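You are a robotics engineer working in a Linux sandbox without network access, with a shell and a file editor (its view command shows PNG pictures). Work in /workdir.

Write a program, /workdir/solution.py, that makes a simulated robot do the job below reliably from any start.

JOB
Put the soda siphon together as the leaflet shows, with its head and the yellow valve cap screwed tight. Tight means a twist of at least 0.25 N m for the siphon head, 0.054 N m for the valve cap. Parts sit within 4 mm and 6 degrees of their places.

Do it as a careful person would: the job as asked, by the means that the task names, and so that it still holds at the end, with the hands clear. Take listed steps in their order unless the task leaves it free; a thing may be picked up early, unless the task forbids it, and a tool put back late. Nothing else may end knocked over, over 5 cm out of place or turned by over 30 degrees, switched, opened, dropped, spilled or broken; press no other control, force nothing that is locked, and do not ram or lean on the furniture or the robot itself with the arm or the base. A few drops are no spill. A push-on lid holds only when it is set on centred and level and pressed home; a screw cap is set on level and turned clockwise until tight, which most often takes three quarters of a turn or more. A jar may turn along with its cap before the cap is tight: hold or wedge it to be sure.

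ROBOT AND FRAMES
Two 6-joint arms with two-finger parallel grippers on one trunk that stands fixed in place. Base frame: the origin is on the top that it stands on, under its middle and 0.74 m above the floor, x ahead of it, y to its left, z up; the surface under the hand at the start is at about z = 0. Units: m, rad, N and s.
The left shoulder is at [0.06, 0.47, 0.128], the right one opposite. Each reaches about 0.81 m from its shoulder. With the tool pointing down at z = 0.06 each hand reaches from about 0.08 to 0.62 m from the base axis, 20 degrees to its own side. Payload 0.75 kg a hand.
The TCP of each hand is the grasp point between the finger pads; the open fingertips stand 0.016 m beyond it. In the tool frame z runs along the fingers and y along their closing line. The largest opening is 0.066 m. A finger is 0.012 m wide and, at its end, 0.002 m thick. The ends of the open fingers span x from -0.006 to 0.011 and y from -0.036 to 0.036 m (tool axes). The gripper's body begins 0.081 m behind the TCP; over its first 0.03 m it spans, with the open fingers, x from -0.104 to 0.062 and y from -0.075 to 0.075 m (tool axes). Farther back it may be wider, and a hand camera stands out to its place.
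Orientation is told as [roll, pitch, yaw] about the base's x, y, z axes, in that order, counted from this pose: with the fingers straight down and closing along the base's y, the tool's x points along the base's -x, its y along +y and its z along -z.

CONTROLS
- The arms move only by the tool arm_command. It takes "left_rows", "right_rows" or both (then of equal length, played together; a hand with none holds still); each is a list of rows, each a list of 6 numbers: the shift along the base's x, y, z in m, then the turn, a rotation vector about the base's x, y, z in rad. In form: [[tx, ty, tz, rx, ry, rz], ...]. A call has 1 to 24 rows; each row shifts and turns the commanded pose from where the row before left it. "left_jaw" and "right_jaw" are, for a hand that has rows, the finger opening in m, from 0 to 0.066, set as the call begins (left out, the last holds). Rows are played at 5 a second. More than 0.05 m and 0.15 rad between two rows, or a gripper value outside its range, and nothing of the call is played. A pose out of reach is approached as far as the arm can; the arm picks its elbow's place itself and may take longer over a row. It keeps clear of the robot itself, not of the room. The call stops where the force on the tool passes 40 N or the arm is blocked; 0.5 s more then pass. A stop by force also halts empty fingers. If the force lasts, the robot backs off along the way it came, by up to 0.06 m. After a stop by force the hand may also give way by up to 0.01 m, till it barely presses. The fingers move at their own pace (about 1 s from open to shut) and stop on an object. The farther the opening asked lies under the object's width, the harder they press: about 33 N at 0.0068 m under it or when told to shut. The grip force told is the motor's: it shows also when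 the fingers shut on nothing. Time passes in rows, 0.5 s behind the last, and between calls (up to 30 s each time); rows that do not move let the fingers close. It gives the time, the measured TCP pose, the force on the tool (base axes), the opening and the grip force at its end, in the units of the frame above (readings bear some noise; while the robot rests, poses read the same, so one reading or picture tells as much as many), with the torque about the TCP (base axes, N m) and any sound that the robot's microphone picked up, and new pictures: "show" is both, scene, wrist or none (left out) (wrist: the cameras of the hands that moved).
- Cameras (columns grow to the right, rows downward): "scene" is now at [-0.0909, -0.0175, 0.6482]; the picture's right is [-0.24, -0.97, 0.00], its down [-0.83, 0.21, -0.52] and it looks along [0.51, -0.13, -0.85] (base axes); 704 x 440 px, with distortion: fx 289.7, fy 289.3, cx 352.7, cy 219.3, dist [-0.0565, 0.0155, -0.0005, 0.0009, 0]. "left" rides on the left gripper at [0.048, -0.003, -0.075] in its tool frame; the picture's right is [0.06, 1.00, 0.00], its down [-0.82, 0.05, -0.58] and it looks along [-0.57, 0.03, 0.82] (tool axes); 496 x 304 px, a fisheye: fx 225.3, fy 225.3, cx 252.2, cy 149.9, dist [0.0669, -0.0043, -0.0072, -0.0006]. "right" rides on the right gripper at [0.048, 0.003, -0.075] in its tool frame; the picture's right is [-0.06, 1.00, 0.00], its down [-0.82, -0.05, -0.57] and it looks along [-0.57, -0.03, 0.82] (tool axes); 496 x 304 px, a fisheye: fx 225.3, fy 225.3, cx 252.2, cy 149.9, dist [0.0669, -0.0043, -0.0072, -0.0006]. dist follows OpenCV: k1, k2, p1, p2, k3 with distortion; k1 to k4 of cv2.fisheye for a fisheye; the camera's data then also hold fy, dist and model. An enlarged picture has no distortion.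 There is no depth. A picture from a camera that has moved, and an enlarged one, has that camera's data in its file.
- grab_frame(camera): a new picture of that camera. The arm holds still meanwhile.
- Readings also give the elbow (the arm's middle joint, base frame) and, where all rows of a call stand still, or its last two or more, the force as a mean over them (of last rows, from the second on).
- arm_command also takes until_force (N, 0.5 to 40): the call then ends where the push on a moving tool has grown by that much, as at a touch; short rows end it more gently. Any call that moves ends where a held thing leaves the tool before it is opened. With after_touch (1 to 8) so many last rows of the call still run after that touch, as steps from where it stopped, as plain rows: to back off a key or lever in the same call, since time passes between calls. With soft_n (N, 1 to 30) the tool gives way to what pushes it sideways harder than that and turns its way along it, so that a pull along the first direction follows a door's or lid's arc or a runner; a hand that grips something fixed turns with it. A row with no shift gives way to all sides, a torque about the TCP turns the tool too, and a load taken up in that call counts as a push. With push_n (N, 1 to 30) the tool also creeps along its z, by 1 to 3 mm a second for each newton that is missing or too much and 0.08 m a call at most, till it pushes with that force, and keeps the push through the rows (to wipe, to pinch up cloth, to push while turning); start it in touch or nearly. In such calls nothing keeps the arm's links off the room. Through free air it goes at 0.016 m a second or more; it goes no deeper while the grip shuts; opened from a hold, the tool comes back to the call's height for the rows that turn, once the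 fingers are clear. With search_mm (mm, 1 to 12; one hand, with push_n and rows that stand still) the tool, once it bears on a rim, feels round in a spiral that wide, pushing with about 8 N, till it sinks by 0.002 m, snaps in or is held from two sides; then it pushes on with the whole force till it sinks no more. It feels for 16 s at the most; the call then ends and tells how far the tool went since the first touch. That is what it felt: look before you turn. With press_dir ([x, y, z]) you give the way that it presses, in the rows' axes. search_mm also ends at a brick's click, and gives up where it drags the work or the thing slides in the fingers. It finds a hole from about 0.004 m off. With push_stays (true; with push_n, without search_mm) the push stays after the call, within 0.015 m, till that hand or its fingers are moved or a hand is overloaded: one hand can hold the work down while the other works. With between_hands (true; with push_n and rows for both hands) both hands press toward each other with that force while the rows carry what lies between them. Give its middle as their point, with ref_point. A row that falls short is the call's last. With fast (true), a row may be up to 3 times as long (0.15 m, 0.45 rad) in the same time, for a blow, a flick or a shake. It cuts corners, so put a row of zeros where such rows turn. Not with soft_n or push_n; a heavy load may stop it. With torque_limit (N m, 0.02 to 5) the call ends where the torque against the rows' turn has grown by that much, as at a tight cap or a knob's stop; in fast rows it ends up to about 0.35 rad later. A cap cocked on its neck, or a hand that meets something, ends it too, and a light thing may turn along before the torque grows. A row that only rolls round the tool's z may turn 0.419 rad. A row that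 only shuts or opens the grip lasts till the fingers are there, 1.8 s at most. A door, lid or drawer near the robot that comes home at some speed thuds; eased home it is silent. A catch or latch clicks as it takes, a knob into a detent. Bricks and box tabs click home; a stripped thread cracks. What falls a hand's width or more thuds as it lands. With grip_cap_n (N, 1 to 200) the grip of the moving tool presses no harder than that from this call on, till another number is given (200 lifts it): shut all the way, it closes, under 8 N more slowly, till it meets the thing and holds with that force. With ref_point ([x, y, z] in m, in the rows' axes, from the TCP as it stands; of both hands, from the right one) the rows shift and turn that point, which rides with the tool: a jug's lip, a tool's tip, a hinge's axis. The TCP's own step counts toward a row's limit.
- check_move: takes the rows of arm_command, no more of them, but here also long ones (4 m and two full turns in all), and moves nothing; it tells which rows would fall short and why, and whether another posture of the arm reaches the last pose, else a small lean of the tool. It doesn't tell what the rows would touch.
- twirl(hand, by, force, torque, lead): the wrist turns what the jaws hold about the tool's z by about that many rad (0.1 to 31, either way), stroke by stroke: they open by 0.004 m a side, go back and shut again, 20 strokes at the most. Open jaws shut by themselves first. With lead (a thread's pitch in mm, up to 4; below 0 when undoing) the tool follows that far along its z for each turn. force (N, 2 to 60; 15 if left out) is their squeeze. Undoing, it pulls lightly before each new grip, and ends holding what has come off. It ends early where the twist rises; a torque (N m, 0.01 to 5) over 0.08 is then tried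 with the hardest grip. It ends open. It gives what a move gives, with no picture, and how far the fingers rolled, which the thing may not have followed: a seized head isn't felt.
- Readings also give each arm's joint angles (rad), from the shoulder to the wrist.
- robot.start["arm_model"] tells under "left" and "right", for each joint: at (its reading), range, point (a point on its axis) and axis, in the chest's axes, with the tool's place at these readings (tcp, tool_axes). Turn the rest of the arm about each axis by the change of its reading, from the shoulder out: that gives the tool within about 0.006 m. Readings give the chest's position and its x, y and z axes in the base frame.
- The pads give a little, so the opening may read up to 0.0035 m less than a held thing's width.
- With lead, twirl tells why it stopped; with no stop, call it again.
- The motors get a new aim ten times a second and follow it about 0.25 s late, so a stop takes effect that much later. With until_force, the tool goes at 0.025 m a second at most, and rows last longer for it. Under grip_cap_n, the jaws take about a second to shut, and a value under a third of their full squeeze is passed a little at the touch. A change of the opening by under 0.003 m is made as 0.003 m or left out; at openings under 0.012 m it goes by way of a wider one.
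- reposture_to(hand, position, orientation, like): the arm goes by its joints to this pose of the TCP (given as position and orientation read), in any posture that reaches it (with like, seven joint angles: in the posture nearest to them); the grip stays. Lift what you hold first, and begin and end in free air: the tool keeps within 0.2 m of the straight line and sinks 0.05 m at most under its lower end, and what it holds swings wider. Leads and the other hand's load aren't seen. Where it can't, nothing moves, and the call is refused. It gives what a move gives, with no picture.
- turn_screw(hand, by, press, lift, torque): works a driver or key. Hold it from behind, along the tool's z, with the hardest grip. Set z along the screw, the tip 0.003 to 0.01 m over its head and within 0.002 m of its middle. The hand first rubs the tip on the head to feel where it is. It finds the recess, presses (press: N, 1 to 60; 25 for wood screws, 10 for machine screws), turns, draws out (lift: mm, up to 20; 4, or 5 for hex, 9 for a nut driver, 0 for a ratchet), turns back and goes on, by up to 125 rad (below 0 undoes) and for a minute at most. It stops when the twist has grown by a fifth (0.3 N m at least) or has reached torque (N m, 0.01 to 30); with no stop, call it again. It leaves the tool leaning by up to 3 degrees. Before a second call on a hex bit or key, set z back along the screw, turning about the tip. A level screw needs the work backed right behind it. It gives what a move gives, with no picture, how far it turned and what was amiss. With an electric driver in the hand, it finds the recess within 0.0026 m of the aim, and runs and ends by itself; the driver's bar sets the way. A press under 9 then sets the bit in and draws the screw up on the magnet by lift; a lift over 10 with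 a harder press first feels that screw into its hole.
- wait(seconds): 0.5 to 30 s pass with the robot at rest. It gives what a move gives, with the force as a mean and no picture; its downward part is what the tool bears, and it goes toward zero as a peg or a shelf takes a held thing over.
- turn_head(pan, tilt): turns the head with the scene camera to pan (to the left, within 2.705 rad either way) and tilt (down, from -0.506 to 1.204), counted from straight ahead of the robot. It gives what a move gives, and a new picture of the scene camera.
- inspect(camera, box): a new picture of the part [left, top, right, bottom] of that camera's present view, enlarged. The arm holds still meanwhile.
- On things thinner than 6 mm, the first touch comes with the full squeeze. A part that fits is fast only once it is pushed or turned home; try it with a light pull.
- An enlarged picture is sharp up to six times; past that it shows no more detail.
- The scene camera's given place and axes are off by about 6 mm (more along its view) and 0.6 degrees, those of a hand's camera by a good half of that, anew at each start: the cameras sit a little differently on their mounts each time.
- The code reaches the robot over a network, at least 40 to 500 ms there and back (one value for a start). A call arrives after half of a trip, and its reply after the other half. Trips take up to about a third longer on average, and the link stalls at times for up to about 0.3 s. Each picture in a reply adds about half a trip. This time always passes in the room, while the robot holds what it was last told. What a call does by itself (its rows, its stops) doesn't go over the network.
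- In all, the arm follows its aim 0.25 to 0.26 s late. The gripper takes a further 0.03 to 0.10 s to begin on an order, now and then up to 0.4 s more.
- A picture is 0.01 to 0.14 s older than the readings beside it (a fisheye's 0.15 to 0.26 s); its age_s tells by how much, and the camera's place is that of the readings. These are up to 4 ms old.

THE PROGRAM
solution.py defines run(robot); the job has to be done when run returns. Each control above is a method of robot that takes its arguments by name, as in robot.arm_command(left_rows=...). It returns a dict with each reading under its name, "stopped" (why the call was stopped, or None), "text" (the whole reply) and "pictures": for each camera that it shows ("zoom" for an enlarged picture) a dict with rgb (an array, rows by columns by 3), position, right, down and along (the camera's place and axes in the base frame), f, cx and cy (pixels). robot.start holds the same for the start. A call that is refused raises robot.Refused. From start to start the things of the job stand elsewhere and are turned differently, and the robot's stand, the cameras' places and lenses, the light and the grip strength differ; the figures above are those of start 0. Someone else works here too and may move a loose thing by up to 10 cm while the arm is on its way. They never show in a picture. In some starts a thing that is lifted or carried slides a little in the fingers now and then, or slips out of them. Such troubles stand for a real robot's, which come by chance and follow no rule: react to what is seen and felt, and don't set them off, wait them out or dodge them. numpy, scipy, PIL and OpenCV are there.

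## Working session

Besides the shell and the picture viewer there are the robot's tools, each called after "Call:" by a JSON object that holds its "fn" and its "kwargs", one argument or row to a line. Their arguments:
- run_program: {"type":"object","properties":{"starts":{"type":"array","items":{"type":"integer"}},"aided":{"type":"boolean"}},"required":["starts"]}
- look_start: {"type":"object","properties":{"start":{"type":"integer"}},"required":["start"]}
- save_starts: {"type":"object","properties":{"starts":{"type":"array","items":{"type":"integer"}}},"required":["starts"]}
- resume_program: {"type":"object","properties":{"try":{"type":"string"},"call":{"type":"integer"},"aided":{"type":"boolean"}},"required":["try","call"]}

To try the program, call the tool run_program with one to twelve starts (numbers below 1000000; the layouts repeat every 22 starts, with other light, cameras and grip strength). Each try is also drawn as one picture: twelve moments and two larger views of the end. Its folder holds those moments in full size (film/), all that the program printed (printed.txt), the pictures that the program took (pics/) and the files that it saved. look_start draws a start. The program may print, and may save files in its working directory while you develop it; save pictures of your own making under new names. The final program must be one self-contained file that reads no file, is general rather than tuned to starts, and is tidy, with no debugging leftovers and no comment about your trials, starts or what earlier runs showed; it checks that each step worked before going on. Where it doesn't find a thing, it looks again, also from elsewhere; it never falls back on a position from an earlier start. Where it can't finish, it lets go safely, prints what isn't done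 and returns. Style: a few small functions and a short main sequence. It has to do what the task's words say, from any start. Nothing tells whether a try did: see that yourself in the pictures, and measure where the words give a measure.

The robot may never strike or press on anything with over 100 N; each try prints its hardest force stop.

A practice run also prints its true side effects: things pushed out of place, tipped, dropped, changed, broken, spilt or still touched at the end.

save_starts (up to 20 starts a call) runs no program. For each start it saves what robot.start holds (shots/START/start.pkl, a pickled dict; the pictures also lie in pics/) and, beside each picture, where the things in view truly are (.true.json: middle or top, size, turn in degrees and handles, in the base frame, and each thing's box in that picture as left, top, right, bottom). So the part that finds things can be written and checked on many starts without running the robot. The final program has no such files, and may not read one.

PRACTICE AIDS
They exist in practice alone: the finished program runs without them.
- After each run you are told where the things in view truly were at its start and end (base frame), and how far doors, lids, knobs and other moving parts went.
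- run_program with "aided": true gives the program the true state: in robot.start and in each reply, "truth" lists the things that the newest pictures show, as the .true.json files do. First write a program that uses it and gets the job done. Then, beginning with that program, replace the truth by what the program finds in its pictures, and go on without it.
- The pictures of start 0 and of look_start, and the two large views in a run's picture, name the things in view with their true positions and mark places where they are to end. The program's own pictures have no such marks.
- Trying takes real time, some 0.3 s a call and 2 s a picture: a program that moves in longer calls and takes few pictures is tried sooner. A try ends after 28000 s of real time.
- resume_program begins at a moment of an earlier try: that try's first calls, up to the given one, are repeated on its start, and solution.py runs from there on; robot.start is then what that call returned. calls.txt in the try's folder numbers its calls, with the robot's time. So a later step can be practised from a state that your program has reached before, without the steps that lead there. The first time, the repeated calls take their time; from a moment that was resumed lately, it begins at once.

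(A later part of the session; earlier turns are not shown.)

```bash
cd /workdir; cat src/d_cell.py
```

```text
# ---------------------------------------------------------------- the things of the job

def column(heights, radius):
    return [(0, 0, z, radius) for z in heights]


SPOUT = (-21, 0, 46.8), (-36, 0, 48.8), (-43, 0, 47), (-48.2, 0, 40.3), (-54, 0, 26)

# What a thing is like. Lengths are in its own frame, whose origin is the middle of the face that it sits on.
#   shape, balls: its outline, and balls (mm) that cover it
#   level, sunk, slot: the height of its origin as it stands ready, the height under which the drying block hides it,
#       and its place along that block
#   falls, rest: how else it may come to lie, as its tilt and its roll about its own axis (degrees),
#       and the tilt in which it is best put down
#   tint, mark: its colour, and the height and radius of the patch that shows it
#   pad, hold, width, force, tilts: the point of the tool that takes it, at what height, how wide it is there,
#       how hard it may be squeezed, and the tilts of the tool that suit
#   holds: the heights at which it can be taken only to be put down again
#   seat, entry, lifts: the height of its place in the siphon, how far over that it first meets the part below,
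#       and the heights over that place by which it is lowered
#   pitch, torque: for a threaded part, its thread's pitch and the twist that it is tightened with
KINDS = {
    'bottle': dict(
        shape=Shape([(0, 0), (46, 0, 'cs'), (46, 15, 'cs'), (46, 134.5, 's'), (42, 146, 's'), (35.3, 154, 's'),
                     (22, 172, 's'), (18.6, 180, 's'), (18.5, 186, 'cs'), (18.5, 209), (19, 209, 's'), (19, 220),
                     (18, 222, 'c'), (15, 222, 'c'), (13.5, 220.5, 'c'), (13.5, 170), (0, 170)]),
        balls=column((12, 40, 68, 96, 122), 49) + column((160,), 32) + column((190, 210), 20),
        tint=(-1, 0, 1), mark=(0.11, 0.045), pad=(0, 0, 0.006), hold=0.186, width=0.037, tilts=(-1.57, -1.65, -1.5)),
    'neck sleeve': dict(
        shape=Shape([(9.4, -48), (9.4, -50, 'c'), (11.8, -50), (12.8, -49, 'cs'), (12.8, 0), (17.5, 0, 'cs'), (17.5, 5, 'c'),
                     (10.6, 5, 'c'), (9.4, 3.8, 'c'), (9.4, -50)]),
        balls=column((-5,), 18) + column((-35,), 15), level=0.056, sunk=-0.022, slot=0.07,
        falls=[(84.5, 0), (0, 0), (180, 0)], rest=84.5, tint=(-0.5, 0, 1), mark=(0.005, 0.0175),
        pad=(0.002, 0, 0.009), hold=0.0025, width=0.035, holds=(-0.0225, -0.008, -0.04),
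        tilts=(0.6, 0.5, 0.7, 0.8, 0.9, 1.1, 1.3), seat=0.222, entry=0.05, lifts=(0.038, 0.007)),
    'sealing ring': dict(
        shape=Shape([(4.7, 0), (4.7, -6, 'c'), (8.7, -6, 'c'), (8.7, 0), (17.5, 0, 'cs'), (17.5, 8, 'c'), (6.2, 8, 'c'),
                     (4.7, 6.5, 'c'), (4.7, 0)]),
        balls=column((4,), 18), level=0.034, sunk=0., slot=0., falls=[(0, 0), (180, 0), (90, 0)],
        tint=(1, -1, 0), mark=(0.008, 0.0175), pad=(0.005, 0, 0.012), hold=0.007, width=0.034, force=8, holds=(0.003,),
        tilts=(0.5, 0.6, 0.7, 0.8), seat=0.227, entry=0.006, lifts=(0.002,)),
    'riser tube': dict(
        shape=Shape([(0, -190.5), (4, -190.5, 'cs'), (4, 0), (9, 0, 'cs'), (8.9, 13.5, 'c'), (2.5, 13.5, 'c'), (0, 13.5)]),
        balls=column(range(5, -190, -21), 10), level=0.1965, sunk=-0.1625, slot=-0.07,
        falls=[(88.5, 0), (80, 0), (101, 0), (113, 0)], rest=88.5, tint=(-0.6, 0, 1), mark=(0.011, 0.009),
        pad=(0.002, 0, 0.009), hold=0.007, width=0.018, holds=(-0.07, -0.02, -0.12, -0.17),
        tilts=(0.9, 0.8, 0.7, 1.0, 1.1, 1.2, 1.3), seat=0.235, entry=0.1905, lifts=(0.178, 0.11, 0.04, 0.007)),
    'siphon head': dict(
        shape=Shape([(19.5, 0), (24.8, 0, 'cs'), (24.8, 29.2, 'c'), (21.5, 29.2, 'cs'), (21.5, 45, 'c'), (20.1, 52, 'o'),
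                     (10.9, 60, 'c'), (4.9, 60, 's'), (4.9, 69.8), (3.9, 71, 'c'), (0, 71), (0, 42), (19.5, 42)],
                    bars=[*([(start, end, 5.4)] for start, end in zip(SPOUT, SPOUT[1:])),
                          [((21, y, z), (51, y, z2), 1.2) for y in (-5.7, 5.7) for z, z2 in ((47.5, 38.6), (51.7, 44))]]),
        balls=column((22, 50), 25) + [(42, 0, 46, 16), (-46, 0, 36, 18)], falls=[*product([102], (78, 94, 110, -78, -94, -110))],
        tint=(-1, 0, 0.7), mark=(0.035, 0.025), hold=0.014, width=0.0496, holds=(0.022, 0.01, 0.066),
        seat=0.2055, entry=0.044, lifts=(0.036, 0.02, 0.007), pitch=0.0025, torque=0.47),
    'valve cap': dict(
        shape=Shape([(5, 14), (5, 0, 'c'), (9.85, 0, 'cs'), (9.9, 16.5, 'o'), (9.72, 17.22, 'o'), (9.21, 17.76, 'o'), (8.4, 18, 'o'),
                     (0, 18), (0, 14), (5, 14)]),
        balls=column((10,), 12), falls=[(90, 0), (180, 0)],
        tint=(0, 0.9, -1), mark=(0.012, 0.009), hold=0.008, width=0.02, force=22, holds=(0.009,),
        seat=0.266, entry=0.011, lifts=(0.002,), pitch=0.00125, torque=0.15)}


class Thing(Body):
    """A thing of the job. It rests with its direction `up` on top, or rides on a parent (a hand or the bottle).
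    `held` is the height at which a hand has it or is about to take it."""

    level, up, falls, rest, pad, force, tilts, holds, held, pitch = 0., Z, (), 0., (0, 0, 0.012), 200, (0.,), (), 0., 0.

    def __init__(self, name):
        self.name, self.pose, self.parent, self.local, self.handled, self.fitted = name, None, None, None, False, False
        vars(self).update(KINDS[name])
        self.opening = min(OPEN, self.width + 0.031)

    def attach(self, parent):
        self.parent, self.local = parent, parent and parent.pose.inv() @ self.pose

    def follow(self):
        if self.parent:
            self.pose = self.parent.pose @ self.local

    def upright(self, position, up=Z):
        return Pose(self.pose.moved(turn=arc(self.pose.R @ up, Z)).R, position)

    def is_loose(self):
        """Whether it is neither in the drying block, nor in a hand, nor on the bottle."""
        return self.sunk == -1 and not self.parent

    def depth(self, up):
        """How far it reaches under its origin with that direction of its own on top."""
        return np.max(self.shape.corners @ [norm(up[:2]), -up[2]])

    def prior(self, doubt):
        """Where it is expected, and the covariance of that."""
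        if self.parent and not self.fitted:
            return self.pose, self.play(0.03*doubt, 0.06*doubt, 0.1*doubt)
        play = self.play([4*MM, 4*MM, 0.3*MM], 0.01 if self.fitted else 0.004, 0.3)
        return self.upright([*self.pose.p[:2], self.level], self.up), play + spread(0, norm(self.up[:2])*np.r_[.03, .03, .3])

    def rests(self, fallen):
        """Twins that stand as it stood at first, or that have fallen, in every turn, with their marks over the origin."""
        for tilt, roll in self.falls if fallen else [(0, 0)]:
            for spin in SPINS[:1 if self.shape.round and not tilt % 180 else None]:
                twin, R = copy(self), Rotation.from_euler('ZYZ', [spin, *np.radians([tilt, roll])]).as_matrix()
                twin.up, twin.sunk = R[2], -1. if fallen else KINDS[self.name].get('sunk', -1.)
                twin.level = self.depth(R[2]) if fallen else KINDS[self.name].get('level', 0.)
                yield twin.at(Pose(R, [*-self.mark[0]*R[:2, 2], twin.level]))


# ---------------------------------------------------------------- seeing and moving in the cell

WIDE, FAIR, CLOSE = 1., 0.35, 0.18
SPINS = np.radians(np.arange(0, 360, 10))
ROBOT = np.array([(0.01, 0, 0, 0.055), *((0.01 - 0.2*z, 0, z, 0.035) for z in np.arange(0.05, 0.6, 0.05)),
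                  *((x, y, z, r) for y in (0.47, -0.47) for x, z, r in ((0.06, -0.03, 0.11), (0.06, 0.09, 0.065), (-0.05, 0, 0.06)))])
LEAFLET = [(0.25 + 0.5*z, y, z, 0.03) for y in np.arange(-0.65, -0.09, 0.05) for z in np.arange(0, 0.26, 0.05)]
TABLE_TOP = (0.2, 0, -1000, 1000)
BLOCK, BLOCK_SIZE = [*product(np.linspace(-92, 92, 9), (-27, 0, 27), [14], [20])], np.array([0.105, 0.04, 0.034])
BENDS = np.sin(np.pi*np.outer(np.linspace(0, 1, 40), range(1, 6)))/np.arange(1, 6)**1.5
ROWS_PER_RAD = np.array([14, 14, 12, 10, 10, 9])


def squeeze(margin, enough, power=4):
    return np.maximum(1 - margin/enough, 0)**power


def gaps(balls, obstacles):
    """How far each of the balls is from the nearest obstacle."""
    lots = np.array_split(balls[..., :3].reshape(-1, 3), 1 + balls.size//2000)
    nearest = np.concatenate([(cdist(lot, obstacles[:, :3]) - obstacles[:, 3]).min(1) for lot in lots])
    return nearest.reshape(balls.shape[:-1]) - balls[..., 3]


class Cell:
    """The robot and what is known of the things before it."""

    def __init__(self, robot):
        self.robot, self.things = robot, [Thing(name) for name in KINDS]
        self.bottle, self.block, self.snags, self.dice = self.things[0], Pose(p=-Z), [], np.random.default_rng(0)
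        self.left, self.right = self.arms = Arm(robot, 'left'), Arm(robot, 'right')
        self.scene = Camera(robot, 'scene', robot.turn_head(pan=0., tilt=1.15)['pictures']['scene'])

    def other(self, arm):
        return self.left if arm.side == 'right' else self.right

    def shift_bottle(self, shift):
        self.bottle.pose = self.bottle.pose.moved(shift)
        for thing in self.things:
            thing.follow()

    def place_block(self):
        """Lays the drying block under the parts that stand in it."""
        racked = [thing for thing in self.things if thing.pose and thing.sunk > -1]
        if racked:
            x, y, _ = racked[0].pose.p - racked[-1].pose.p if len(racked) > 1 else self.block.R[:, 0]
            self.block = Pose(rotation(np.arctan2(y, x)*Z), racked[-1].pose.p*[1, 1, 0]) @ Pose(p=-racked[-1].slot*X)

    def subject(self, camera, thing):
        """The thing amid all that may hide it from the camera."""
        others = [(other.parent or other, other) for other in self.things if other is not thing and other.pose]
        others += [(arm, body) for arm in self.arms for body in arm.blockers()[:2 if arm.camera is camera else None]]
        group = None if thing.parent in self.arms and thing.parent.camera is camera else thing.parent or thing
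        return thing.amid(*([body for owner, body in others if (owner is group) == mate] for mate in (False, True)))

    def observe(self, cameras, things, points, radius, doubt):
        """Looks at the points with each camera, and makes all poses agree with where the things show.

        doubt tells how far off the poses may be, as a share of the worst. Gives the pairs of view and thing seen."""
        reply, matches = self.robot.wait(seconds=0.5), []
        priors = {self.scene: (self.scene.pose, spread(0.006, 0.01)*doubt**4)}
        for arm in self.arms:
            arm.read(reply)
            priors[arm.camera] = arm.camera.pose, arm.camera_doubt()*doubt**2
        views = [view for camera in cameras if (view := camera.zoom(np.array(points), radius + 0.025*doubt))]
        for reach, thing in product((doubt, CLOSE), things):
            seen, found = [(match.view, match.body) for match in matches], []
            for view in (view for view in views if (view, thing) not in seen):
                wide = CLOSE if (view, thing.parent) in seen else reach
                lean = (0.03 + 0.06*wide)*(2 if thing.parent else 1)
                found.append(search(view, self.subject(view.eye, thing), 0.025*wide, lean))
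            for match in sorted((m for m in found if m.score > SURE), key=lambda m: -m.score*len(m.points)):
                priors.setdefault(thing, thing.prior(doubt))
                matches = merge(matches, match._replace(body=thing), priors)
            for other in set(self.things) - set(priors):
                other.follow()
        for thing in things:
            thing.attach(thing.parent)
        for arm in self.arms:
            arm.believe_camera()
        return [(match.view, match.body) for match in matches]

    def grounded(self, twin, ray):
        """Slides a twin along a line of sight till it rests on the drying block or else on the table."""
        for twin.level in (twin.level + BLOCK_SIZE[2]*twin.is_loose(), twin.level):
            twin.pose = twin.pose.moved(ray*(twin.level - twin.pose.p[2])/ray[2])
            if np.all(np.abs(self.block.inv()(twin.pose(np.mean(twin.balls, 0)[2]*MM*Z))[:2]) < BLOCK_SIZE[:2]):
                break
        return twin

    def spot(self, camera, twins, screens):
        """The best match for any of the twins of a thing on the patches of its colour."""
        best, thing, (height, radius) = NO_MATCH, twins[0], twins[0].mark
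        spots = camera.patches(thing.tint, thing.pose(height*Z)[2], radius)
        for spot in [spot for spot in spots if not camera.screened(spot, screens)][:10]:
            if best.score < 0.6 and (view := camera.zoom(spot - np.outer([-1, 0, 1], max(height - 0.04, 0)*Z), radius + 0.045)):
                trials = [(score, twin, pose) for twin in twins
                          for score, pose in scatter(view, twin.at(twin.pose.moved(spot*[1, 1, 0])), 0.035, 0, 2, 4)]
                leaders = {(*twin.up.round(2), round(np.sign(pose.R[0, 0])*twin.up[2])): (twin, pose)
                           for _, twin, pose in sorted(trials, key=lambda trial: trial[0])}
                for twin, pose in leaders.values():
                    twin = self.grounded(twin.at(pose), pose(height*Z) - camera.pose.p)
                    if not camera.screened(twin.pose(height*Z), screens):
                        best = better(best, search(view, twin, 0.015, 0.08))
        return best

    def locate(self, camera, thing):
        """Looks for a thing as it stood at first and, where it may have fallen, lying; gives whether it was found."""
        screens = np.vstack([ROBOT[ROBOT[:, 2] < 0.38], *self.balls_of_things([thing])])*[1, 1, 1, 0.6]
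        subject = self.subject(camera, thing)
        best = self.spot(camera, [*subject.rests(False)], screens)
        if thing.falls and (thing.handled or best.score < SURE):
            best = better(best, self.spot(camera, [*subject.rests(True)], screens))
        if best.score > SURE:
            thing.pose, thing.up, thing.level, thing.sunk = best.body.pose, best.body.up, best.body.level, best.body.sunk
            for _ in range(3):
                adjust([best._replace(body=thing)], {thing: thing.prior(WIDE)})
        return best.score > SURE

    def balls_of_things(self, ignore):
        return [placed(thing.pose, thing.balls) for thing in self.things if thing.pose and thing not in ignore]

    def clutter(self, ignore):
        """Balls that cover what stands on the table."""
        return np.vstack([ROBOT, LEAFLET, placed(self.block, BLOCK), *self.balls_of_things(ignore)])

    def obstacles(self, arm, ignore=(), with_other=True):
        other = self.other(arm)
        clutter = self.clutter([self.left.load, self.right.load, *ignore])
        return np.vstack([TABLE_TOP, clutter, *other.balls(other.joints[None])[:with_other]])

    def strain(self, arm, postures, obstacles):
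        """How near each posture comes to obstacles, to the joints' limits and to a straight elbow or wrist."""
        room = np.c_[postures - arm.offset - LIMITS[0], LIMITS[1] - postures + arm.offset, postures[:, [2, 4]] - 0.2]
        gap = gaps(arm.balls(postures), obstacles)
        return (3*squeeze(gap, 0.04) + 1000*np.maximum(-gap, 0)).sum(1) + 3*squeeze(room, 0.2).sum(1)

    def awkward(self, arm, poses, obstacles):
        """How ill each of the tool poses is suited for fine work."""
        q = np.array([arm.solve(pose) for pose in poses])
        wrists, fingers = (np.array([pose.p - back*pose.z for pose in poses]) - arm.shoulder for back in (0.2, 0.02))
        beyond = np.maximum(norm(wrists) - 0.6, 0) + np.maximum(0.143 - norm(fingers[:, :2]), 0)
        bends = 4*squeeze(q[:, 2], 1, 2) + 3*squeeze(q[:, 4], 0.6, 2) + 0.02*q[:, 3]**2 + 0.05*(q[:, 3] - arm.q[3])**2
        return self.strain(arm, q, obstacles) + bends + 2000*beyond

    def route(self, arm, end, obstacles):
        """Joint angles on a way to these: the straight one, bent by ever finer trials till it keeps clear."""
        straight, mean, size = np.linspace(arm.joints, end, len(BENDS)), np.zeros((5, 6)), np.full((5, 6), 0.6)
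        for count in [400] + [100]*24:
            bends = self.dice.normal(mean, size, (count, 5, 6))
            bends[0] = mean
            routes = straight + BENDS @ bends
            strains = self.strain(arm, routes.reshape(-1, 6), obstacles).reshape(count, -1)
            costs = ((strains + 0.03)*norm(np.gradient(routes, axis=1)*ROWS_PER_RAD)).sum(1)
            best = bends[np.argsort(costs)[:10]]
            mean, size = best.mean(0), 0.6*size + 0.4*best.std(0)
        return routes[costs.argmin()]

    def travel(self, arm, goal):
        obstacles = self.obstacles(arm)
        route = self.route(arm, arm.solve(goal), obstacles)
        room = gaps(arm.balls(route), obstacles).min(1)
        if room.min() < min(room[0], room[-1], 0.012) - 0.004:
            raise Setback(f'the {arm.side} arm finds no clear way')
        way = np.cumsum(norm(np.diff(route, axis=0, prepend=route[:1])*ROWS_PER_RAD))
        arm.follow(np.transpose([np.interp(eased(way[-1])*way[-1], way, angles) for angles in route.T]))
        if norm(arm.pose.p - goal.p) > 0.02:
            raise Setback(f'the {arm.side} arm does not reach its place')

    def park(self, arm):
        goal = Pose(tool_axes(0, -0.1), [0.27, 0.45, 0.27] if arm is self.left else [0.22, -0.45, 0.33])
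        if norm(arm.pose.p - goal.p) > 0.03:
            self.travel(arm, goal)
```

```bash
cd /workdir; cat src/e_job.py
```

```text
# ---------------------------------------------------------------- taking and placing

TILTS = np.array([-0.7, -0.45, -0.2, 0., 0.25, 0.5, 0.75, 0.95])  # the tilts of the tool that the table allows

# A way to take a part: the tool's pose in the part's frame, the height at which it holds the part,
# and whether the part can go on to its seat like that.
Grip = namedtuple('Grip', 'cost arm pose hold proper')


def grip_pose(part, spin, tilt):
    """The tool's pose in the part's frame."""
    axes = tool_axes(spin, tilt)
    return Pose(axes, part.hold*Z - axes @ part.pad)


def backed(pose, distance):
    return pose.moved(distance*(0.2*Z - pose.z))


def seat_of(part, below):
    """Where a part's origin belongs, on the axis of a thing below it."""
    return below.pose((part.seat - below.level)*Z)


def rise(part):
    return part.pose.p[2] - part.seat


def placing(cell, arm, part, below, grip):
    """The best way round to hold a part over its seat: its cost, and the part's pose on the seat."""
    seats, obstacles = [Pose(rotation(spin*Z), seat_of(part, below)) for spin in SPINS], cell.obstacles(arm, [part], False)
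    costs = sum(cell.awkward(arm.bare(part.width), [seat.moved(lift*Z) @ grip for seat in seats], obstacles)
                for lift in (0.01, part.entry + 0.015))
    costs += [2*abs(arm.solve(seat @ grip)[5] + STROKE)*bool(part.pitch) for seat in seats]
    return costs.min(), seats[costs.argmin()]


def proper_grips(cell, arm, part, below):
    for rank, tilt in enumerate(part.tilts):
        later = placing(cell, arm, part, below, grip_pose(part, 0, tilt))[0] if below else 0
        for spin in SPINS:
            at_lever = 0 if part.shape.round else 32*np.sin(spin)**4 + 2*np.sin(spin)**2
            yield Grip(0.1*rank + later + at_lever + 3*(arm is cell.right), arm, grip_pose(part, spin, tilt), part.hold, True)


def makeshift_grips(arm, part):
    """Grips from above that serve to move a part to a free place, and to turn it toward its resting tilt."""
    uprights = np.array([tool_axes(0, tilt)[2] for tilt in TILTS])
    for (rank, hold), spin, tilt, lean in product(enumerate(part.holds), SPINS, TILTS, (0, -0.3, 0.3)):
        axes = part.pose.R.T @ tool_axes(spin, tilt) @ rotation(lean*X)
        missing, skew = np.abs(np.arccos(0.999*uprights @ axes[2]) - np.radians(part.rest)).min(), abs(axes[2, 1])
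        span = np.max(np.minimum(np.abs(part.shape.corners - [0, hold]), 0.035) @ [np.sqrt(abs(1 - skew**2)), skew])
        cost = 15 + rank + 10*missing + 10*skew**2 + 1000*max(span - part.opening/2 + 0.002, 0)
        yield Grip(cost, arm, Pose(axes, hold*Z - axes @ part.pad), hold, False)


def best_grip(cell, part, grips):
    """Of one arm's grips, the one that suits best where the part is now, lifted clear of what the part rests on."""
    arm, floor, poses, costs = grips[0].arm, part.pose.p[2] - part.depth(part.pose.R[2]), [], []
    for grip in grips:
        pose = part.pose @ grip.pose
        lift = max(floor + 0.0015 + abs(pose.R[2, 1])*part.opening/2 - pose(FINGER[:4]*MM)[:, 2].min(), 0)
        snagged = sum(squeeze(norm(pose.p - snag.p)/0.04 + norm((pose.R - snag.R).ravel()), 1, 1) for snag in cell.snags)
        poses.append(pose.moved(lift*Z))
        costs.append(grip.cost + 30*pose.R[2, 1]**2 + 800*lift + 30*snagged)
    obstacles = cell.obstacles(arm, [part], with_other=part is cell.bottle)
    costs += sum(cell.awkward(arm.bare(part.opening), [backed(pose, back) for pose in poses], obstacles) for back in (0, .03, .06))
    return grips[costs.argmin()]._replace(cost=costs.min(), pose=part.pose.inv() @ poses[costs.argmin()])


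def choose_grip(cell, arms, part, below=None):
    """The best proper grip for any of these arms, unless a loose part calls for a makeshift one."""
    options = [best_grip(cell, part, [*proper_grips(cell, arm, part, below)]) for arm in arms]
    if part.holds and part.is_loose() and min(grip.cost for grip in options) > 20:
        options += [best_grip(cell, part, [*makeshift_grips(arm, part)]) for arm in cell.arms]
    say('grips', [(g.arm.side, round(g.cost, 1), g.hold, g.proper) for g in options])
    return min(options, key=lambda grip: grip.cost)


def look_at(cell, arm, part, doubt):
    points = part.pose(np.outer([part.held, min(part.shape.height - 0.015, part.held + 0.045)], Z))
    if not cell.observe([arm.camera], [part], points, min(part.shape.radius + 0.014, 0.033), doubt):
        if doubt == WIDE:
            raise Setback(f'the {part.name} is not where it was seen')
        look_at(cell, arm, part, WIDE)


def grasp(cell, part, grip):
    """Closes in on a part under the hand's camera and takes hold of it. A grip that fails is remembered as a snag."""
    arm, part.held = grip.arm, grip.hold
    cell.snags.append(part.pose @ grip.pose)
    arm.jaws(part.opening)
    cell.travel(arm, backed(part.pose @ grip.pose, 0.065 if part.pose.p[2] < 0.25 else 0.028))
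    for back, doubt, step in ((0.025, WIDE, 7*MM), (0., FAIR, 3*MM), (0., CLOSE, 3*MM)):
        look_at(cell, arm, part, doubt)
        if arm.glide(backed(part.pose @ grip.pose, back), step=step, give=6*MM + step) > 0.01:
            raise Setback(f'the hand does not get to the {part.name}')
    clamp(arm, part, part.width - 0.0065 if grip.proper else EMPTY)
    cell.snags.pop()


def clamp(arm, part, least):
    arm.jaws(0., grip_cap_n=part.force)
    if arm.width < least:
        raise Setback(f'the fingers missed the {part.name}')


def let_go(arm, part, distance):
    arm.jaws(min(OPEN, arm.width + 0.019))
    arm.load, part.squash = None, np.eye(3)
    arm.move(backed(arm.pose, distance))


def fetch(cell, arms, part, below):
    """Lifts a part from where it is; gives the arm that has it."""
    if part.parent in arms:
        return part.parent
    if part.is_loose():
        make_room(cell, part)
    grip = choose_grip(cell, arms, part, below)
    arm, depth = grip.arm, part.entry - rise(part) if part.parent else part.sunk + part.depth(Z)
    cell.park(cell.other(arm))
    grasp(cell, part, grip)
    part.attach(arm)
    if part.name == 'sealing ring':
        part.squash = np.eye(3) - min(1 - (arm.width + 0.0004)/0.035, 0.2)*np.outer(part.local.R[1], part.local.R[1])
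    arm.load, part.sunk, part.handled = part, -1., True
    if arm.glide(arm.pose.moved((max(depth, 0) + 0.015)*Z), step=5*MM, give=0.015) > 0.007:
        raise Setback(f'the {part.name} does not come up')
    seen = attempt(look_at, cell, arm, part, FAIR)
    if not grip.proper:
        put_down(cell, arm)
    if not (seen and grip.proper):
        raise Setback(f'the {part.name} has to be taken anew')
    return arm


def put_down(cell, arm):
    """Lowers the part in the hand onto a free place till it touches, as near to its resting tilt as the hand allows."""
    part, grip, obstacles = arm.load, arm.load.local.inv(), cell.obstacles(arm)
    rests = [Pose(R, part.depth(R[2])*Z) for R in (tool_axes(0, tilt) @ part.local.R for tilt in np.arange(-1.2, 1.2, 0.03))]
    rest = min(rests, key=lambda pose: abs(norm(arc(pose.z, Z)) - np.radians(part.rest))
               - 100*min(*placed(pose @ grip, HAND_BALLS) @ [0, 0, 1, -1], 0))
    places = np.repeat([*product(np.arange(0.1, 0.4, 0.04), np.arange(-0.32, 0.33, 0.04), [0])], 18, axis=0)
    poses = [Pose(rotation(spin*Z), place) @ rest @ grip for place, spin in zip(places, np.resize(SPINS[::2], len(places)))]
    costs = sum(cell.awkward(arm, [pose.moved(lift*Z) for pose in poses], obstacles) for lift in (0.015, 0.06))
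    costs += 30*squeeze(gaps(np.c_[places, 0*costs], cell.clutter([part])), 0.13, 2) + 3*norm(places - part.pose.p)
    costs += 100*np.maximum(norm(places - cell.right.shoulder) - 0.53, 0)*bool(part.pitch)
    cell.travel(arm, poses[costs.argmin()].moved(0.06*Z))
    arm.glide(poses[costs.argmin()].moved(-0.006*Z), step=4*MM, give=6*MM)
    part.pose = part.parent = None
    let_go(arm, part, 0.05)


def watch(cell, arm, hand, tilt):
    """Sets an arm's camera to look at the bottle's neck from the side, clear of the other hand at that pose."""
    other = cell.other(arm)
    obstacles = np.vstack([cell.obstacles(arm), other.balls(other.solve(hand)[None])[0]])
    poses = [Pose(tool_axes(spin, tilt), cell.bottle.pose.p + 0.28*Z) for spin in SPINS]
    poses = [pose.moved(-0.12*unit(pose.z*[1, 1, 0])) for pose in poses]
    arm.jaws(OPEN)
    cell.travel(arm, poses[np.argmin(cell.awkward(arm, poses, obstacles) + [0.3*abs(pose.z @ hand.z - 0.5) for pose in poses])])
    if not cell.observe([arm.camera], [cell.bottle], cell.bottle.pose([0.2*Z]), 0.05, WIDE):
        raise Setback('the bottle is not where it was seen')


def line_up(cell, arm, part, below, lift, doubt):
    """Looks from all sides; gives the tool's pose, and the point to steer, for the part at lift over its seat."""
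    cameras, things = [arm.camera, cell.other(arm).camera, cell.scene], [*dict.fromkeys([cell.bottle, below, part])]
    mouth = seat_of(part, below) + (part.entry - part.depth(Z))*Z
    seen = cell.observe(cameras, things, [mouth - 0.015*Z, mouth + 0.025*Z], 0.035, doubt)
    together = any((view, part) in seen and thing is not part for view, thing in seen)
    if not together and rise(part) > part.entry:
        if doubt == WIDE:
            raise Setback(f'no camera shows the {part.name} over the {below.name}')
        return line_up(cell, arm, part, below, lift, WIDE)
    goal = part.upright(seat_of(part, below if part.entry - lift < 0.03 else cell.bottle) + lift*Z)
    return goal @ part.local.inv(), part.local(-min(part.entry, lift)*Z)


def set_on(cell, arm, part, below):
    """Carries the held part to the bottle and lowers it into its place, watched by the other hand's camera."""
    grip = part.local.inv()
    seat = placing(cell, arm, part, below, grip)[1]
    cell.travel(arm, seat.moved((part.entry + (0.016 if part.pitch else 0.03))*Z) @ grip)
    watch(cell, cell.other(arm), seat @ grip, -1.9 if part.pitch else 0.7)
    look_at(cell, arm, part, FAIR)
    arm.move(line_up(cell, arm, part, below, part.entry + 0.012, WIDE)[0])
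    arm.glide(*line_up(cell, arm, part, below, part.entry + 0.006, FAIR))
    for lift in part.lifts:
        step = (3 if part.entry - lift < 0.02 or part.pitch else 6)*MM
        arm.glide(*line_up(cell, arm, part, below, lift, CLOSE), step=step, give=3*MM + step)
    line_up(cell, arm, part, below, lift, CLOSE)
    if rise(part) > lift + (0.007 if part.pitch else 0.0025):
        raise Setback(f'the {part.name} does not go down into its place')


def expect_seated(cell, part, below):
    part.pose, part.up, part.squash = part.upright(seat_of(part, below)), Z, np.eye(3)
    part.attach(cell.bottle)


def shows_on_bottle(cell, part, below):
    cameras = [cell.left.camera, cell.right.camera, cell.scene]
    seen = cell.observe(cameras, [*dict.fromkeys([cell.bottle, below, part])], part.pose([0*Z]), 0.04, WIDE)
    return any(thing is part for _, thing in seen) and rise(part) > -0.0026


def is_seated(cell, part):
    error = part.pose - part.upright(seat_of(part, cell.bottle))
    say('seated', error[:3]*1e3, error[3:])
    return norm(error[:3]*[1, 1, 1.4]) < 0.0036 and norm(error[3:]) < 0.08


def stack(cell, part, below):
    arm = fetch(cell, cell.arms, part, below)
    set_on(cell, arm, part, below)
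    expect_seated(cell, part, below)
    let_go(arm, part, 0.04)


# ---------------------------------------------------------------- screwing

STROKE = 2.8


def hold_bottle(cell):
    grasp(cell, cell.bottle, choose_grip(cell, [cell.left], cell.bottle))


def make_room(cell, part):
    """If need be, carries the bottle to the nearest free place where a hand can get at the part or,
    once the right hand has the part, where that can work on the bottle's top."""
    bottle, arm = cell.bottle, cell.left
    shifts = np.array(sorted(product(*[np.linspace(-0.2, 0.2, 81)]*2, [0]), key=norm))
    places = bottle.pose.p + shifts
    fault = norm((places - cell.right.shoulder)[:, :2]) - 0.435 if part.parent else 0.133 - norm((places - part.pose.p)[:, :2])
    if fault[0] > 0:
        loose = cell.clutter([thing for thing in cell.things if thing is bottle or thing.parent])
        room = [gaps(np.c_[places - back*shifts + 0.03*Z, 0*fault + 0.046], loose) for back in (0, 0.5)]
        shift = shifts[np.argmin(1.*(fault > -0.012) + (places[:, 0] < 0.125) + (room[0] < 0.02) + 3*(np.minimum(*room) < 0))]
        cell.park(cell.right)
        hold_bottle(cell)
        start = arm.pose
        arm.glide(start.moved(0.01*Z), give=0.03)
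        arm.glide(start.moved(0.01*Z + shift), step=5*MM, give=0.03)
        arm.glide(start.moved(shift - 0.001*Z))
        cell.shift_bottle(shift)
        let_go(arm, bottle, 0.06)


def wind_back(arm, part):
    """Lets go of a threaded part, turns the hand back as far as it can, over a lever if there is one, and grips anew."""
    start = Pose(rotation(arc(arm.pose.z, -Z)) @ arm.pose.R, part.pose.p + (part.hold + part.pad[2])*Z)
    angles = np.linspace(arm.q[5] + STROKE, -1, 70)
    angle = next(a for a in angles if part.shape.round or abs(part.pose.R[:, 0] @ start.R @ rotation(-a*Z) @ Y) < 0.5)
    goal = start @ Pose(rotation(-angle*Z))
    arm.jaws(min(OPEN, part.width + 0.018))
    if not part.shape.round:
        arm.move(start.moved(0.052*Z), 0.012)
    arm.roll(-angle, 0.125)
    if not part.shape.round:
        arm.move(goal.moved(0.008*Z), 0.012)
    arm.glide(goal)
    clamp(arm, part, part.width - 0.0065)


def twist(arm):
    return arm.reply[arm.side + '_wrist_torque'][2]


def pull_tight(arm, part):
    """Goes on turning in small steps; gives whether the twist came up to the part's torque."""
    twists = [0, 0, 0]
    while len(twists) < 27 and arm.aim[5] < STROKE + 0.15 and np.mean(twists[-3:]) < part.torque:
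        arm.drive([arm.aim + np.r_[np.zeros(5), 0.007 + 0.04*part.torque]]*2)
        twists.append(twist(arm))
    say(f'pull q6 {arm.q[5]:.3f}', twists)
    return np.mean(twists[-3:]) >= part.torque


def stroke(arm, part):
    """Turns a threaded part as far as the wrist goes; gives whether it got tight."""
    while (angle := min(STROKE - arm.aim[5], 1.9)) > 0.01:
        free = arm.roll(angle, 0.08, part.pitch*angle/(2*np.pi), torque_limit=0.03 + 0.3*part.torque)
        say(f'roll q6 {arm.q[5]:.3f} lag {arm.aim[5]-arm.q[5]:.3f} T {twist(arm)}', free)
        if (not free or twist(arm) > 0.11 + 0.3*part.torque) and pull_tight(arm, part):
            return True
    return False


def tighten(cell, arm, part, below):
    for count in range(10):
        if count or norm(arc(arm.pose.z, -Z)) > 0.06:
            wind_back(arm, part)
        angle, height, held = arm.q[5], rise(part), arm.pose.inv() @ part.pose
        tight = stroke(arm, part)
        height = 0 if tight else max(height - part.pitch*(arm.q[5] - angle)/(2*np.pi), 0)
        cell.shift_bottle((arm.pose(held.p) - seat_of(part, below))*[1, 1, 0])
        part.pose = part.at(arm.pose @ held).upright(seat_of(part, below) + height*Z)
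        part.attach(cell.bottle)
        tell(cell, part)
        if tight:
            return
    raise Setback(f'the {part.name} does not get tight')


def screw(cell, part, below):
    arm = cell.right
    if part.parent is cell.bottle:
        cell.park(cell.left)
        grasp(cell, part, choose_grip(cell, [arm], part))
    else:
        fetch(cell, [arm], part, below)
        make_room(cell, part)
        set_on(cell, arm, part, below)
        arm.load, part.up = None, Z
        part.attach(cell.bottle)
    hold_bottle(cell)
    checkpoint(cell, 'held')
    tighten(cell, arm, part, below)
    let_go(arm, part, 0.02 if part.shape.round else 0.055)
    let_go(cell.left, cell.bottle, 0.07)


# ---------------------------------------------------------------- finding things, and getting over setbacks

def attempt(action, *arguments):
    """Does something; gives whether it went through."""
    try:
        action(*arguments)
        return True
    except Setback as setback:
        say('SETBACK', setback)
        print(f'Setback: {setback}.')
        return False


def get_ready(cell):
    for arm in cell.arms:
        arm.move(Pose(DOWN, arm.pose.p - 0.03*X + 0.03*np.sign(arm.shoulder[1])*Y), 0.02)
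        cell.park(arm)
        arm.calibrate()


def back_off(cell):
    """Gets both hands clear of everything; a part that is still held stays in the hand."""
    reply = cell.robot.wait(seconds=2)
    for arm in cell.right, cell.left:
        arm.read(reply)
        if (part := arm.load) and arm.width < EMPTY:
            arm.load, over_bottle = None, norm((part.pose.p - cell.bottle.pose.p)[:2]) < 0.08
            expect_seated(cell, part, cell.bottle)
            if not over_bottle:
                part.pose = part.parent = None
        if arm.load:
            arm.glide(arm.pose.moved(np.clip(part.seat + part.entry + 0.012 - part.pose.p[2], 0, part.entry + 0.012)*Z), step=6*MM)
        elif gaps(np.r_[arm.pose.p, 0][None], cell.obstacles(arm))[0] < 0.012:
            arm.jaws(OPEN)
            arm.move(backed(arm.pose, 0.04))
    for arm in cell.arms:
        cell.park(arm)
        arm.offset = np.zeros(6)


def clear_hands(cell):
    back_off(cell)
    for arm in cell.arms:
        if arm.load:
            put_down(cell, arm)
            cell.park(arm)


def seek(cell, thing):
    for arm, spin in product(cell.arms, (0, 1.5, -1.5)):
        if not arm.load:
            cell.travel(arm, Pose(tool_axes(spin, 0), [0.15, 0.55*arm.shoulder[1], 0.3]))
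            found = cell.locate(arm.camera, thing)
            cell.park(arm)
            if found:
                return
    raise Setback(f'the {thing.name} is nowhere to be seen')


def find(cell, thing, needed):
    """Finds a thing on the table with the scene camera or, if it is needed now, also with the hands' cameras."""
    if not (thing.pose and cell.observe([cell.scene], [thing], thing.pose([thing.mark[0]*Z]), 2*thing.mark[1], WIDE)):
        if not cell.locate(cell.scene, thing) and needed:
            seek(cell, thing)
    cell.shift_bottle(0)


def survey(cell, part, below):
    """Starts over: frees the hands, unless the part is still well held, and finds everything anew."""
    slid = part.parent in cell.arms and not attempt(look_at, cell, part.parent, part, FAIR)
    (clear_hands if slid else back_off)(cell)
    find(cell, cell.bottle, True)
    if part.parent is cell.bottle:
        expect_seated(cell, part, below)
        watch(cell, cell.left, cell.right.pose, -1.9)
        if not shows_on_bottle(cell, part, below):
            part.pose = part.parent = None
        cell.park(cell.left)
    for thing in sorted(cell.things[1:], key=lambda thing: -thing.level - thing.shape.height):
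        if not thing.parent:
            find(cell, thing, thing is part)
    cell.place_block()


def fit_part(cell, part, below, afresh):
    if afresh or not (cell.bottle.pose and part.pose):
        survey(cell, part, below)
    if part.pitch:
        screw(cell, part, below)
    elif not (part.parent is cell.bottle and is_seated(cell, part)):
        stack(cell, part, below)
    if not (shows_on_bottle(cell, part, below) and is_seated(cell, part)):
        raise Setback(f'the {part.name} is not seen in its place')
    part.pose, part.level, part.fitted = part.upright([*part.pose.p[:2], part.seat]), part.seat, True
    part.attach(cell.bottle)


def run(robot):
    cell = restore(robot, STATE) if STATE else Cell(robot)
    bottle, sleeve, ring, tube, head, cap = cell.things
    if not STATE:
        any(attempt(get_ready, cell) for _ in range(2))
    for part, below in ((sleeve, bottle), (ring, sleeve), (tube, ring), (head, bottle), (cap, head))[STEPS]:
        checkpoint(cell, part.name)
        if not any(attempt(fit_part, cell, part, below, number > 0) for number in range(12)):
            print('Not fitted:', ', '.join(thing.name for thing in cell.things[1:] if not thing.fitted))
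            break
    any(attempt(clear_hands, cell) for _ in range(2))
```

```bash
cd /workdir; cat src/c_arm.py; cat src/t1.py; cat dev/ed.py
```

```text
# ---------------------------------------------------------------- arms

AXES = np.array([Z, Y, Y, Z, Y, Z])
LINKS = np.array([0*Z, 0.06*X + 0.3*Z, 0.3*Z, 0*Z, 0.2*Z, 0*Z])
LIMITS = np.array([[-3.054, -1.815, 0.035, -3.054, -1.833, -3.054], [3.054, 1.222, 3.107, 3.054, 2.199, 3.054]])
JOINT_DOUBT = np.diag(np.array([0.015, 0.03, 0.03, 0.04, 0.05, 0.04])**2)
FINE = np.array([0.3*MM, 0.3*MM, 1*MM, 0.015, 0.015, 0.015])
OPEN, EMPTY = 0.066, 0.004

# The gripper in its tool frame (mm): a finger's y counts from its pad; balls are centre and radius.
FINGER_EDGES = np.array([[(17, 20, -25), (9, 1.55, 16)], [(6, 0, 16), (-1, 0, 16)], [(-1, 0, 16), (-23.3, 6.17, -45)]])
FINGER = np.array([(9, 0, 16), (9, 2, 16), (-1, 0, 16), (-1, 2, 16), (17, 0, -25), (17, 20, -25), (-8, 20, -25),
                   (22, 6, -80), (22, 40, -80), (-30, 6, -80), (-30, 40, -80), (-23.3, 6, -45)])
FINGER_HULLS = Hull(FINGER), Hull(FINGER*[1, -1, 1])
FINGER_BALLS = np.array([(3, 2, 9, 7), (2, 10, -20, 15), (0, 20, -52, 22)])
HAND_HULLS = [Hull([*product(*spans)]) for spans in (((-22, 22), (-75, 75), (-72, -108)), ((-28, 28), (-28, 28), (-81, -230)),
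                                                     ((-104, -40), (-23, 23), (-81, -125)), ((35, 62), (-9, 9), (-70, -100)))]
FOREARM_BALLS = np.array([(0, 0, z, 40) for z in (-60, -130, -200)])
HAND_BALLS = np.array([*((0, y, -90, 25) for y in (-58, -20, 20, 58)), (46, 0, -84, 22), (-82, 0, -102, 31), (-45, 0, -102, 28),
                       (0, 0, -125, 38), (0, 0, -170, 42), (0, 0, -210, 45)])


def placed(pose, balls):
    return np.array([(*pose(np.multiply(centre, MM)), radius*MM) for *centre, radius in balls])


def eased(count):
    """Fractions of a way, for that many rows at full pace, that start and end gently."""
    count = int(1.5*count) + 1
    return (1 - np.cos(np.pi*np.arange(1, count + 1)/count))/2


def lead(q, way):
    """How far ahead of the joints the aim has to be for them to move that way."""
    stretch = max(0., q[1] + 0.4)
    return (way*np.array([2.5, 9 + 14*stretch, 7, 4, 4, 2]) - [0, 6 + 30*stretch, 0, 0, 0, 0])*1e-3


class Arm:
    """One arm. Its soft joints are steered one by one against their friction, and what its camera shows corrects
    its readings. Poses and `joints` are the best guess at the true ones; `q` and `aim` are as read and as told."""

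    def __init__(self, robot, side):
        self.robot, self.side = robot, side
        self.shoulder = np.array([0.06, 0.47 if side == 'left' else -0.47, 0.128])
        self.offset = np.zeros(6)
        self.camera, self.mount, self.load = Camera(robot, side, robot.start['pictures'][side]), Pose(), None
        camera = self.camera.pose
        self.read(robot.start)
        self.aim = self.solve(Pose(DOWN, self.pose.p))
        self.mount, self.camera.pose = self.pose.inv() @ camera, camera

    @property
    def pose(self):
        return self.camera.pose @ self.mount.inv()

    @property
    def joints(self):
        return self.q + self.offset

    def frames(self, q):
        """The frames at the far ends of the six links; the last one is the tool's."""
        frames = [Pose(p=self.shoulder)]
        for angle, axis, link in zip(q, AXES, LINKS):
            R = frames[-1].R @ rotation(angle*axis)
            frames.append(Pose(R, frames[-1].p + R @ link))
        return frames[1:]

    def jacobian(self, q, point):
        frames = self.frames(q)
        axes = np.array([frame.R @ axis for frame, axis in zip(frames, AXES)])
        return np.c_[np.cross(axes, point - [self.shoulder, *(frame.p for frame in frames[:5])]), axes].T

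    def solve(self, pose):
        """The joint angles for a tool pose; for one out of reach, those of the stretched arm."""
        x, y, z = pose.p - norm(LINKS[4])*pose.z - self.shoulder
        upper, fore, kink = norm(LINKS[1]), norm(LINKS[2]), np.arctan2(LINKS[1, 0], LINKS[1, 2])
        bend = np.arccos(np.clip((x*x + y*y + z*z - upper**2 - fore**2)/(2*upper*fore), -1, 1))
        lean = np.arctan2(np.hypot(x, y), z) - np.arctan2(fore*np.sin(bend), upper + fore*np.cos(bend))
        W = (rotation(np.arctan2(y, x)*Z) @ rotation((lean + bend)*Y)).T @ pose.R
        return np.array([np.arctan2(y, x), lean - kink, bend + kink, np.arctan2(W[1, 2], W[0, 2]),
                         np.arccos(np.clip(W[2, 2], -1, 1)), np.arctan2(W[2, 1], -W[2, 0])])

    def read(self, reply):
        side = self.side
        tool = Pose(Rotation.from_euler('xyz', reply[side + '_orientation']).as_matrix() @ DOWN, reply[side + '_position'])
        q = np.delete(reply[side + '_joint angles'], 2)*([-1, 1, 1, -1, 1, -1] if side == 'left' else 1)
        weights = np.r_[1, 1, 1, .15, .15, .15]
        J = weights[:, None]*self.jacobian(q, tool.p)
        self.q = q + np.linalg.solve(J.T @ J + 4e-4*np.eye(6), J.T @ (weights*(tool - self.frames(q)[-1])))
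        self.reply, self.width = reply, reply[side + '_grip_width']
        self.camera.pose = self.frames(self.joints)[-1] @ self.mount
        if self.load:
            self.load.follow()

    def camera_doubt(self):
        J = self.jacobian(self.joints, self.camera.pose.p)
        return J @ JOINT_DOUBT @ J.T + spread(1e-4, 1e-3)

    def believe_camera(self):
        """Sets the joints' offsets so that the camera lies where its pictures have put it."""
        seen = self.camera.pose
        for _ in range(3):
            self.camera.pose = self.frames(self.joints)[-1] @ self.mount
            J = self.jacobian(self.joints, self.camera.pose.p)
            self.offset = self.offset + JOINT_DOUBT @ J.T @ np.linalg.solve(self.camera_doubt(), seen - self.camera.pose)

    def bare(self, width):
        """A twin with empty fingers at that opening."""
        twin = copy(self)
        twin.load, twin.width = None, width
        return twin

    def blockers(self):
        fingers = [Body(hull, self.pose @ Pose(p=side*self.width/2*Y)) for hull, side in zip(FINGER_HULLS, (1, -1))]
        return fingers + [Body(hull, self.pose) for hull in HAND_HULLS]

    def balls(self, postures):
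        """For each row of joint angles, the balls that cover forearm, hand and load."""
        finger = FINGER_BALLS + [0, self.width/2/MM, 0, 0]
        balls = np.vstack([HAND_BALLS, finger, finger*[1, -1, 1, 1]])*MM
        balls = np.vstack([balls, placed(self.load.local, self.load.balls)]) if self.load else balls
        balls, riders = np.tile(np.vstack([FOREARM_BALLS*MM, balls]), (len(postures), 1, 1)), len(FOREARM_BALLS)
        for joint in range(5, -1, -1):
            turns = Rotation.from_rotvec(np.outer(postures[:, joint], -AXES[joint])).as_matrix()
            moved = balls[:, riders*(joint > 2):, :3]
            moved[:] = (moved + LINKS[joint]) @ turns
        return balls + np.r_[self.shoulder, 0]

    def send(self, aims, **options):
        """Plays joint aims as rows; gives whether all of them were played."""
        rows, pose = [], self.frames(self.aim)[-1]
        for aim in np.clip(aims, *(LIMITS + [[0.02], [-0.02]])):
            step = self.frames(aim)[-1] - pose
            count = 1 + int(max(norm(step[:3])/0.04, norm(step[3:])/0.13, *np.abs(aim - self.aim)/0.13))
            for self.aim in np.linspace(self.aim, aim, count + 1)[1:]:
                before, pose = pose, self.frames(self.aim)[-1]
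                rows.append((pose - before).tolist())
        for first in range(0, len(rows), 24):
            least = self.width - 0.004 if self.load and not options else -1
            self.read(self.robot.arm_command(**{self.side + '_rows': rows[first:first + 24]}, **options))
            if self.reply['stopped'] or self.width < least:
                self.aim = self.q + lead(self.q, 0)
                return False
        return True

    def drive(self, aims):
        if not self.send(aims):
            raise Setback(f'the {self.side} arm was stopped ({self.reply["stopped"] or "its load slipped"})')

    def follow(self, path):
        """Moves along a path of joint angles, with the aim so far ahead of each joint as its friction needs."""
        path = np.vstack([self.q, path - self.offset])
        ways = np.clip(np.diff(path, axis=0)*len(path)/0.004, -1, 1)
        aims = [q + lead(q, way) for q, way in zip(path, [ways[0], *ways])]
        self.drive([*aims, aims[-1], path[-1] + lead(path[-1], 0)])
        self.aim = self.q + lead(self.q, 0)

    def line(self, start, goal, pace):
        """Joint angles along the straight way from joint angles to a tool pose, at pace (m a row)."""
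        pose, path = self.frames(start)[-1], [start]
        step = goal - pose
        for share in eased(max(norm(step[:3]), norm(step[3:])/5)/pace):
            path.append(self.solve(pose.moved(share*step[:3], share*step[3:])))
        return np.unwrap(path, axis=0)[1:]

    def move(self, goal, pace=0.008):
        self.follow(self.line(self.joints, goal, pace))

    def nudge(self, change, point, way):
        """One small step of a point; gives the joints' new ways. Shoulder and elbow only turn back where it pays."""
        J, options = self.jacobian(self.joints, point)/FINE[:, None], []
        for used in product([1], [1, 0], [1, 0], [1], [1], [1]):
            step = np.linalg.solve((J*used).T @ (J*used) + 400*np.eye(6), (J*used).T @ (change/FINE))
            options.append((norm(J @ step - change/FINE)**2 + 0.8*np.sum((used*(step*way <= 0))[1:3]), step))
        step = min(options, key=lambda option: option[0])[1]
        new_way = np.clip(way + step/[4e-3, 1e-6, 1e-6, 4e-3, 4e-3, 4e-3], -1, 1)
        self.drive([self.aim + step + lead(self.q + step, new_way) - lead(self.q, way)])
        return new_way

    def glide(self, goal, point=np.zeros(3), step=3*MM, give=9*MM):
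        """Takes a point of the tool frame straight to its place in small, corrected steps.

        Ends early, and eases off, where something holds it back by `give`; gives the distance that is left."""
        along, way, slack = unit(goal(point) - self.pose(point)), np.zeros(6), self.aim - self.q - lead(self.q, 0)
        for count in range(int(1.5*norm(goal(point) - self.pose(point))/step) + 9, -1, -1):
            error = np.r_[goal(point) - self.pose(point), (goal - self.pose)[3:]]
            strain = self.aim - self.q - lead(self.q, way) - slack
            there = norm(error/FINE) < 2.2
            if there or not count or norm(self.jacobian(self.joints, self.pose(point))[:3] @ strain) > give:
                break
            far = max(error[:3] @ along - step/2, 0)
            way = self.nudge(0.6*error + np.r_[along*(min(far, step) - 0.6*far), 0, 0, 0], self.pose(point), way)
        if way.any():
            self.drive([self.q + lead(self.q, 0) + slack + strain*(1 if there else 0.3)])
        return norm(goal(point) - self.pose(point))

    def roll(self, angle, pace, advance=0., **options):
        """Turns the wrist at pace (rad a row) while the tool goes ahead; gives whether it got all the way."""
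        end = self.solve(self.frames(self.aim)[-1] @ Pose(p=advance*Z))
        end[5] = self.aim[5] + angle
        return self.send(np.linspace(self.aim, end, int(abs(angle)/pace) + 2)[1:], **options)

    def jaws(self, opening, **options):
        self.send([self.aim]*(2 + int(abs(opening - self.width)/0.012)), **{self.side + '_jaw': opening}, **options)

    def calibrate(self):
        """Finds how the camera sits on the hand from where it sees the fingers."""
        matches, prior = [], {self.camera: (self.camera.pose, spread(0.004, 0.007))}
        tool = self.pose
        for opening in (0.03, OPEN):
            self.jaws(opening)
            edges = FINGER_EDGES + self.width/2/MM*Y
            fingers = Body(Shape(bars=[[(*edge, 0)] for edge in (*edges, *edges*[1, -1, 1])]), tool)
            self.camera.pose = prior[self.camera][0]
            match = search(self.camera.zoom(tool([0*Z]), 0.048), fingers, 0.012, 0.012)
            if match.score > SURE:
                matches.append(match._replace(body=fingers))
        adjust(matches, prior)
        self.mount = tool.inv() @ self.camera.pose




STATE, STEPS = None, slice(0, 5)
def tell(cell, part):
    R = cell.right; T = {t['name']: t for t in cell.robot.grab_frame(camera='scene').get('truth') or []}; b = T.get('siphon bottle'); T = T.get(part.name)
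    say(f"q6 {R.q[5]:.3f} lag {R.aim[5]-R.q[5]:.3f} T {R.reply['right_wrist_torque'][2]} LT {R.reply['left_wrist_torque'][2]} Fz {R.reply['right_force'][2]} z {part.pose.p[2]*1e3:.1f} w {R.width}", T and (T['foot_top_z'], T['yaw'], T['tilt']) or '', b and b['yaw'])
def sub(f,a,b,c=1):
    s=open(f).read(); assert a in s,(f,a); open(f,'w').write(s.replace(a,b) if c==0 else s.replace(a,b,c))
def between(f,a,b,new):
    s=open(f).read(); i=s.index(a); j=s.index(b,i) if b else len(s); open(f,'w').write(s[:i]+new+s[j:])
A,B,C,D,J,G='src/a_geom.py','src/b_vision.py','src/c_arm.py','src/d_cell.py','src/e_job.py','src/debug.py'
```

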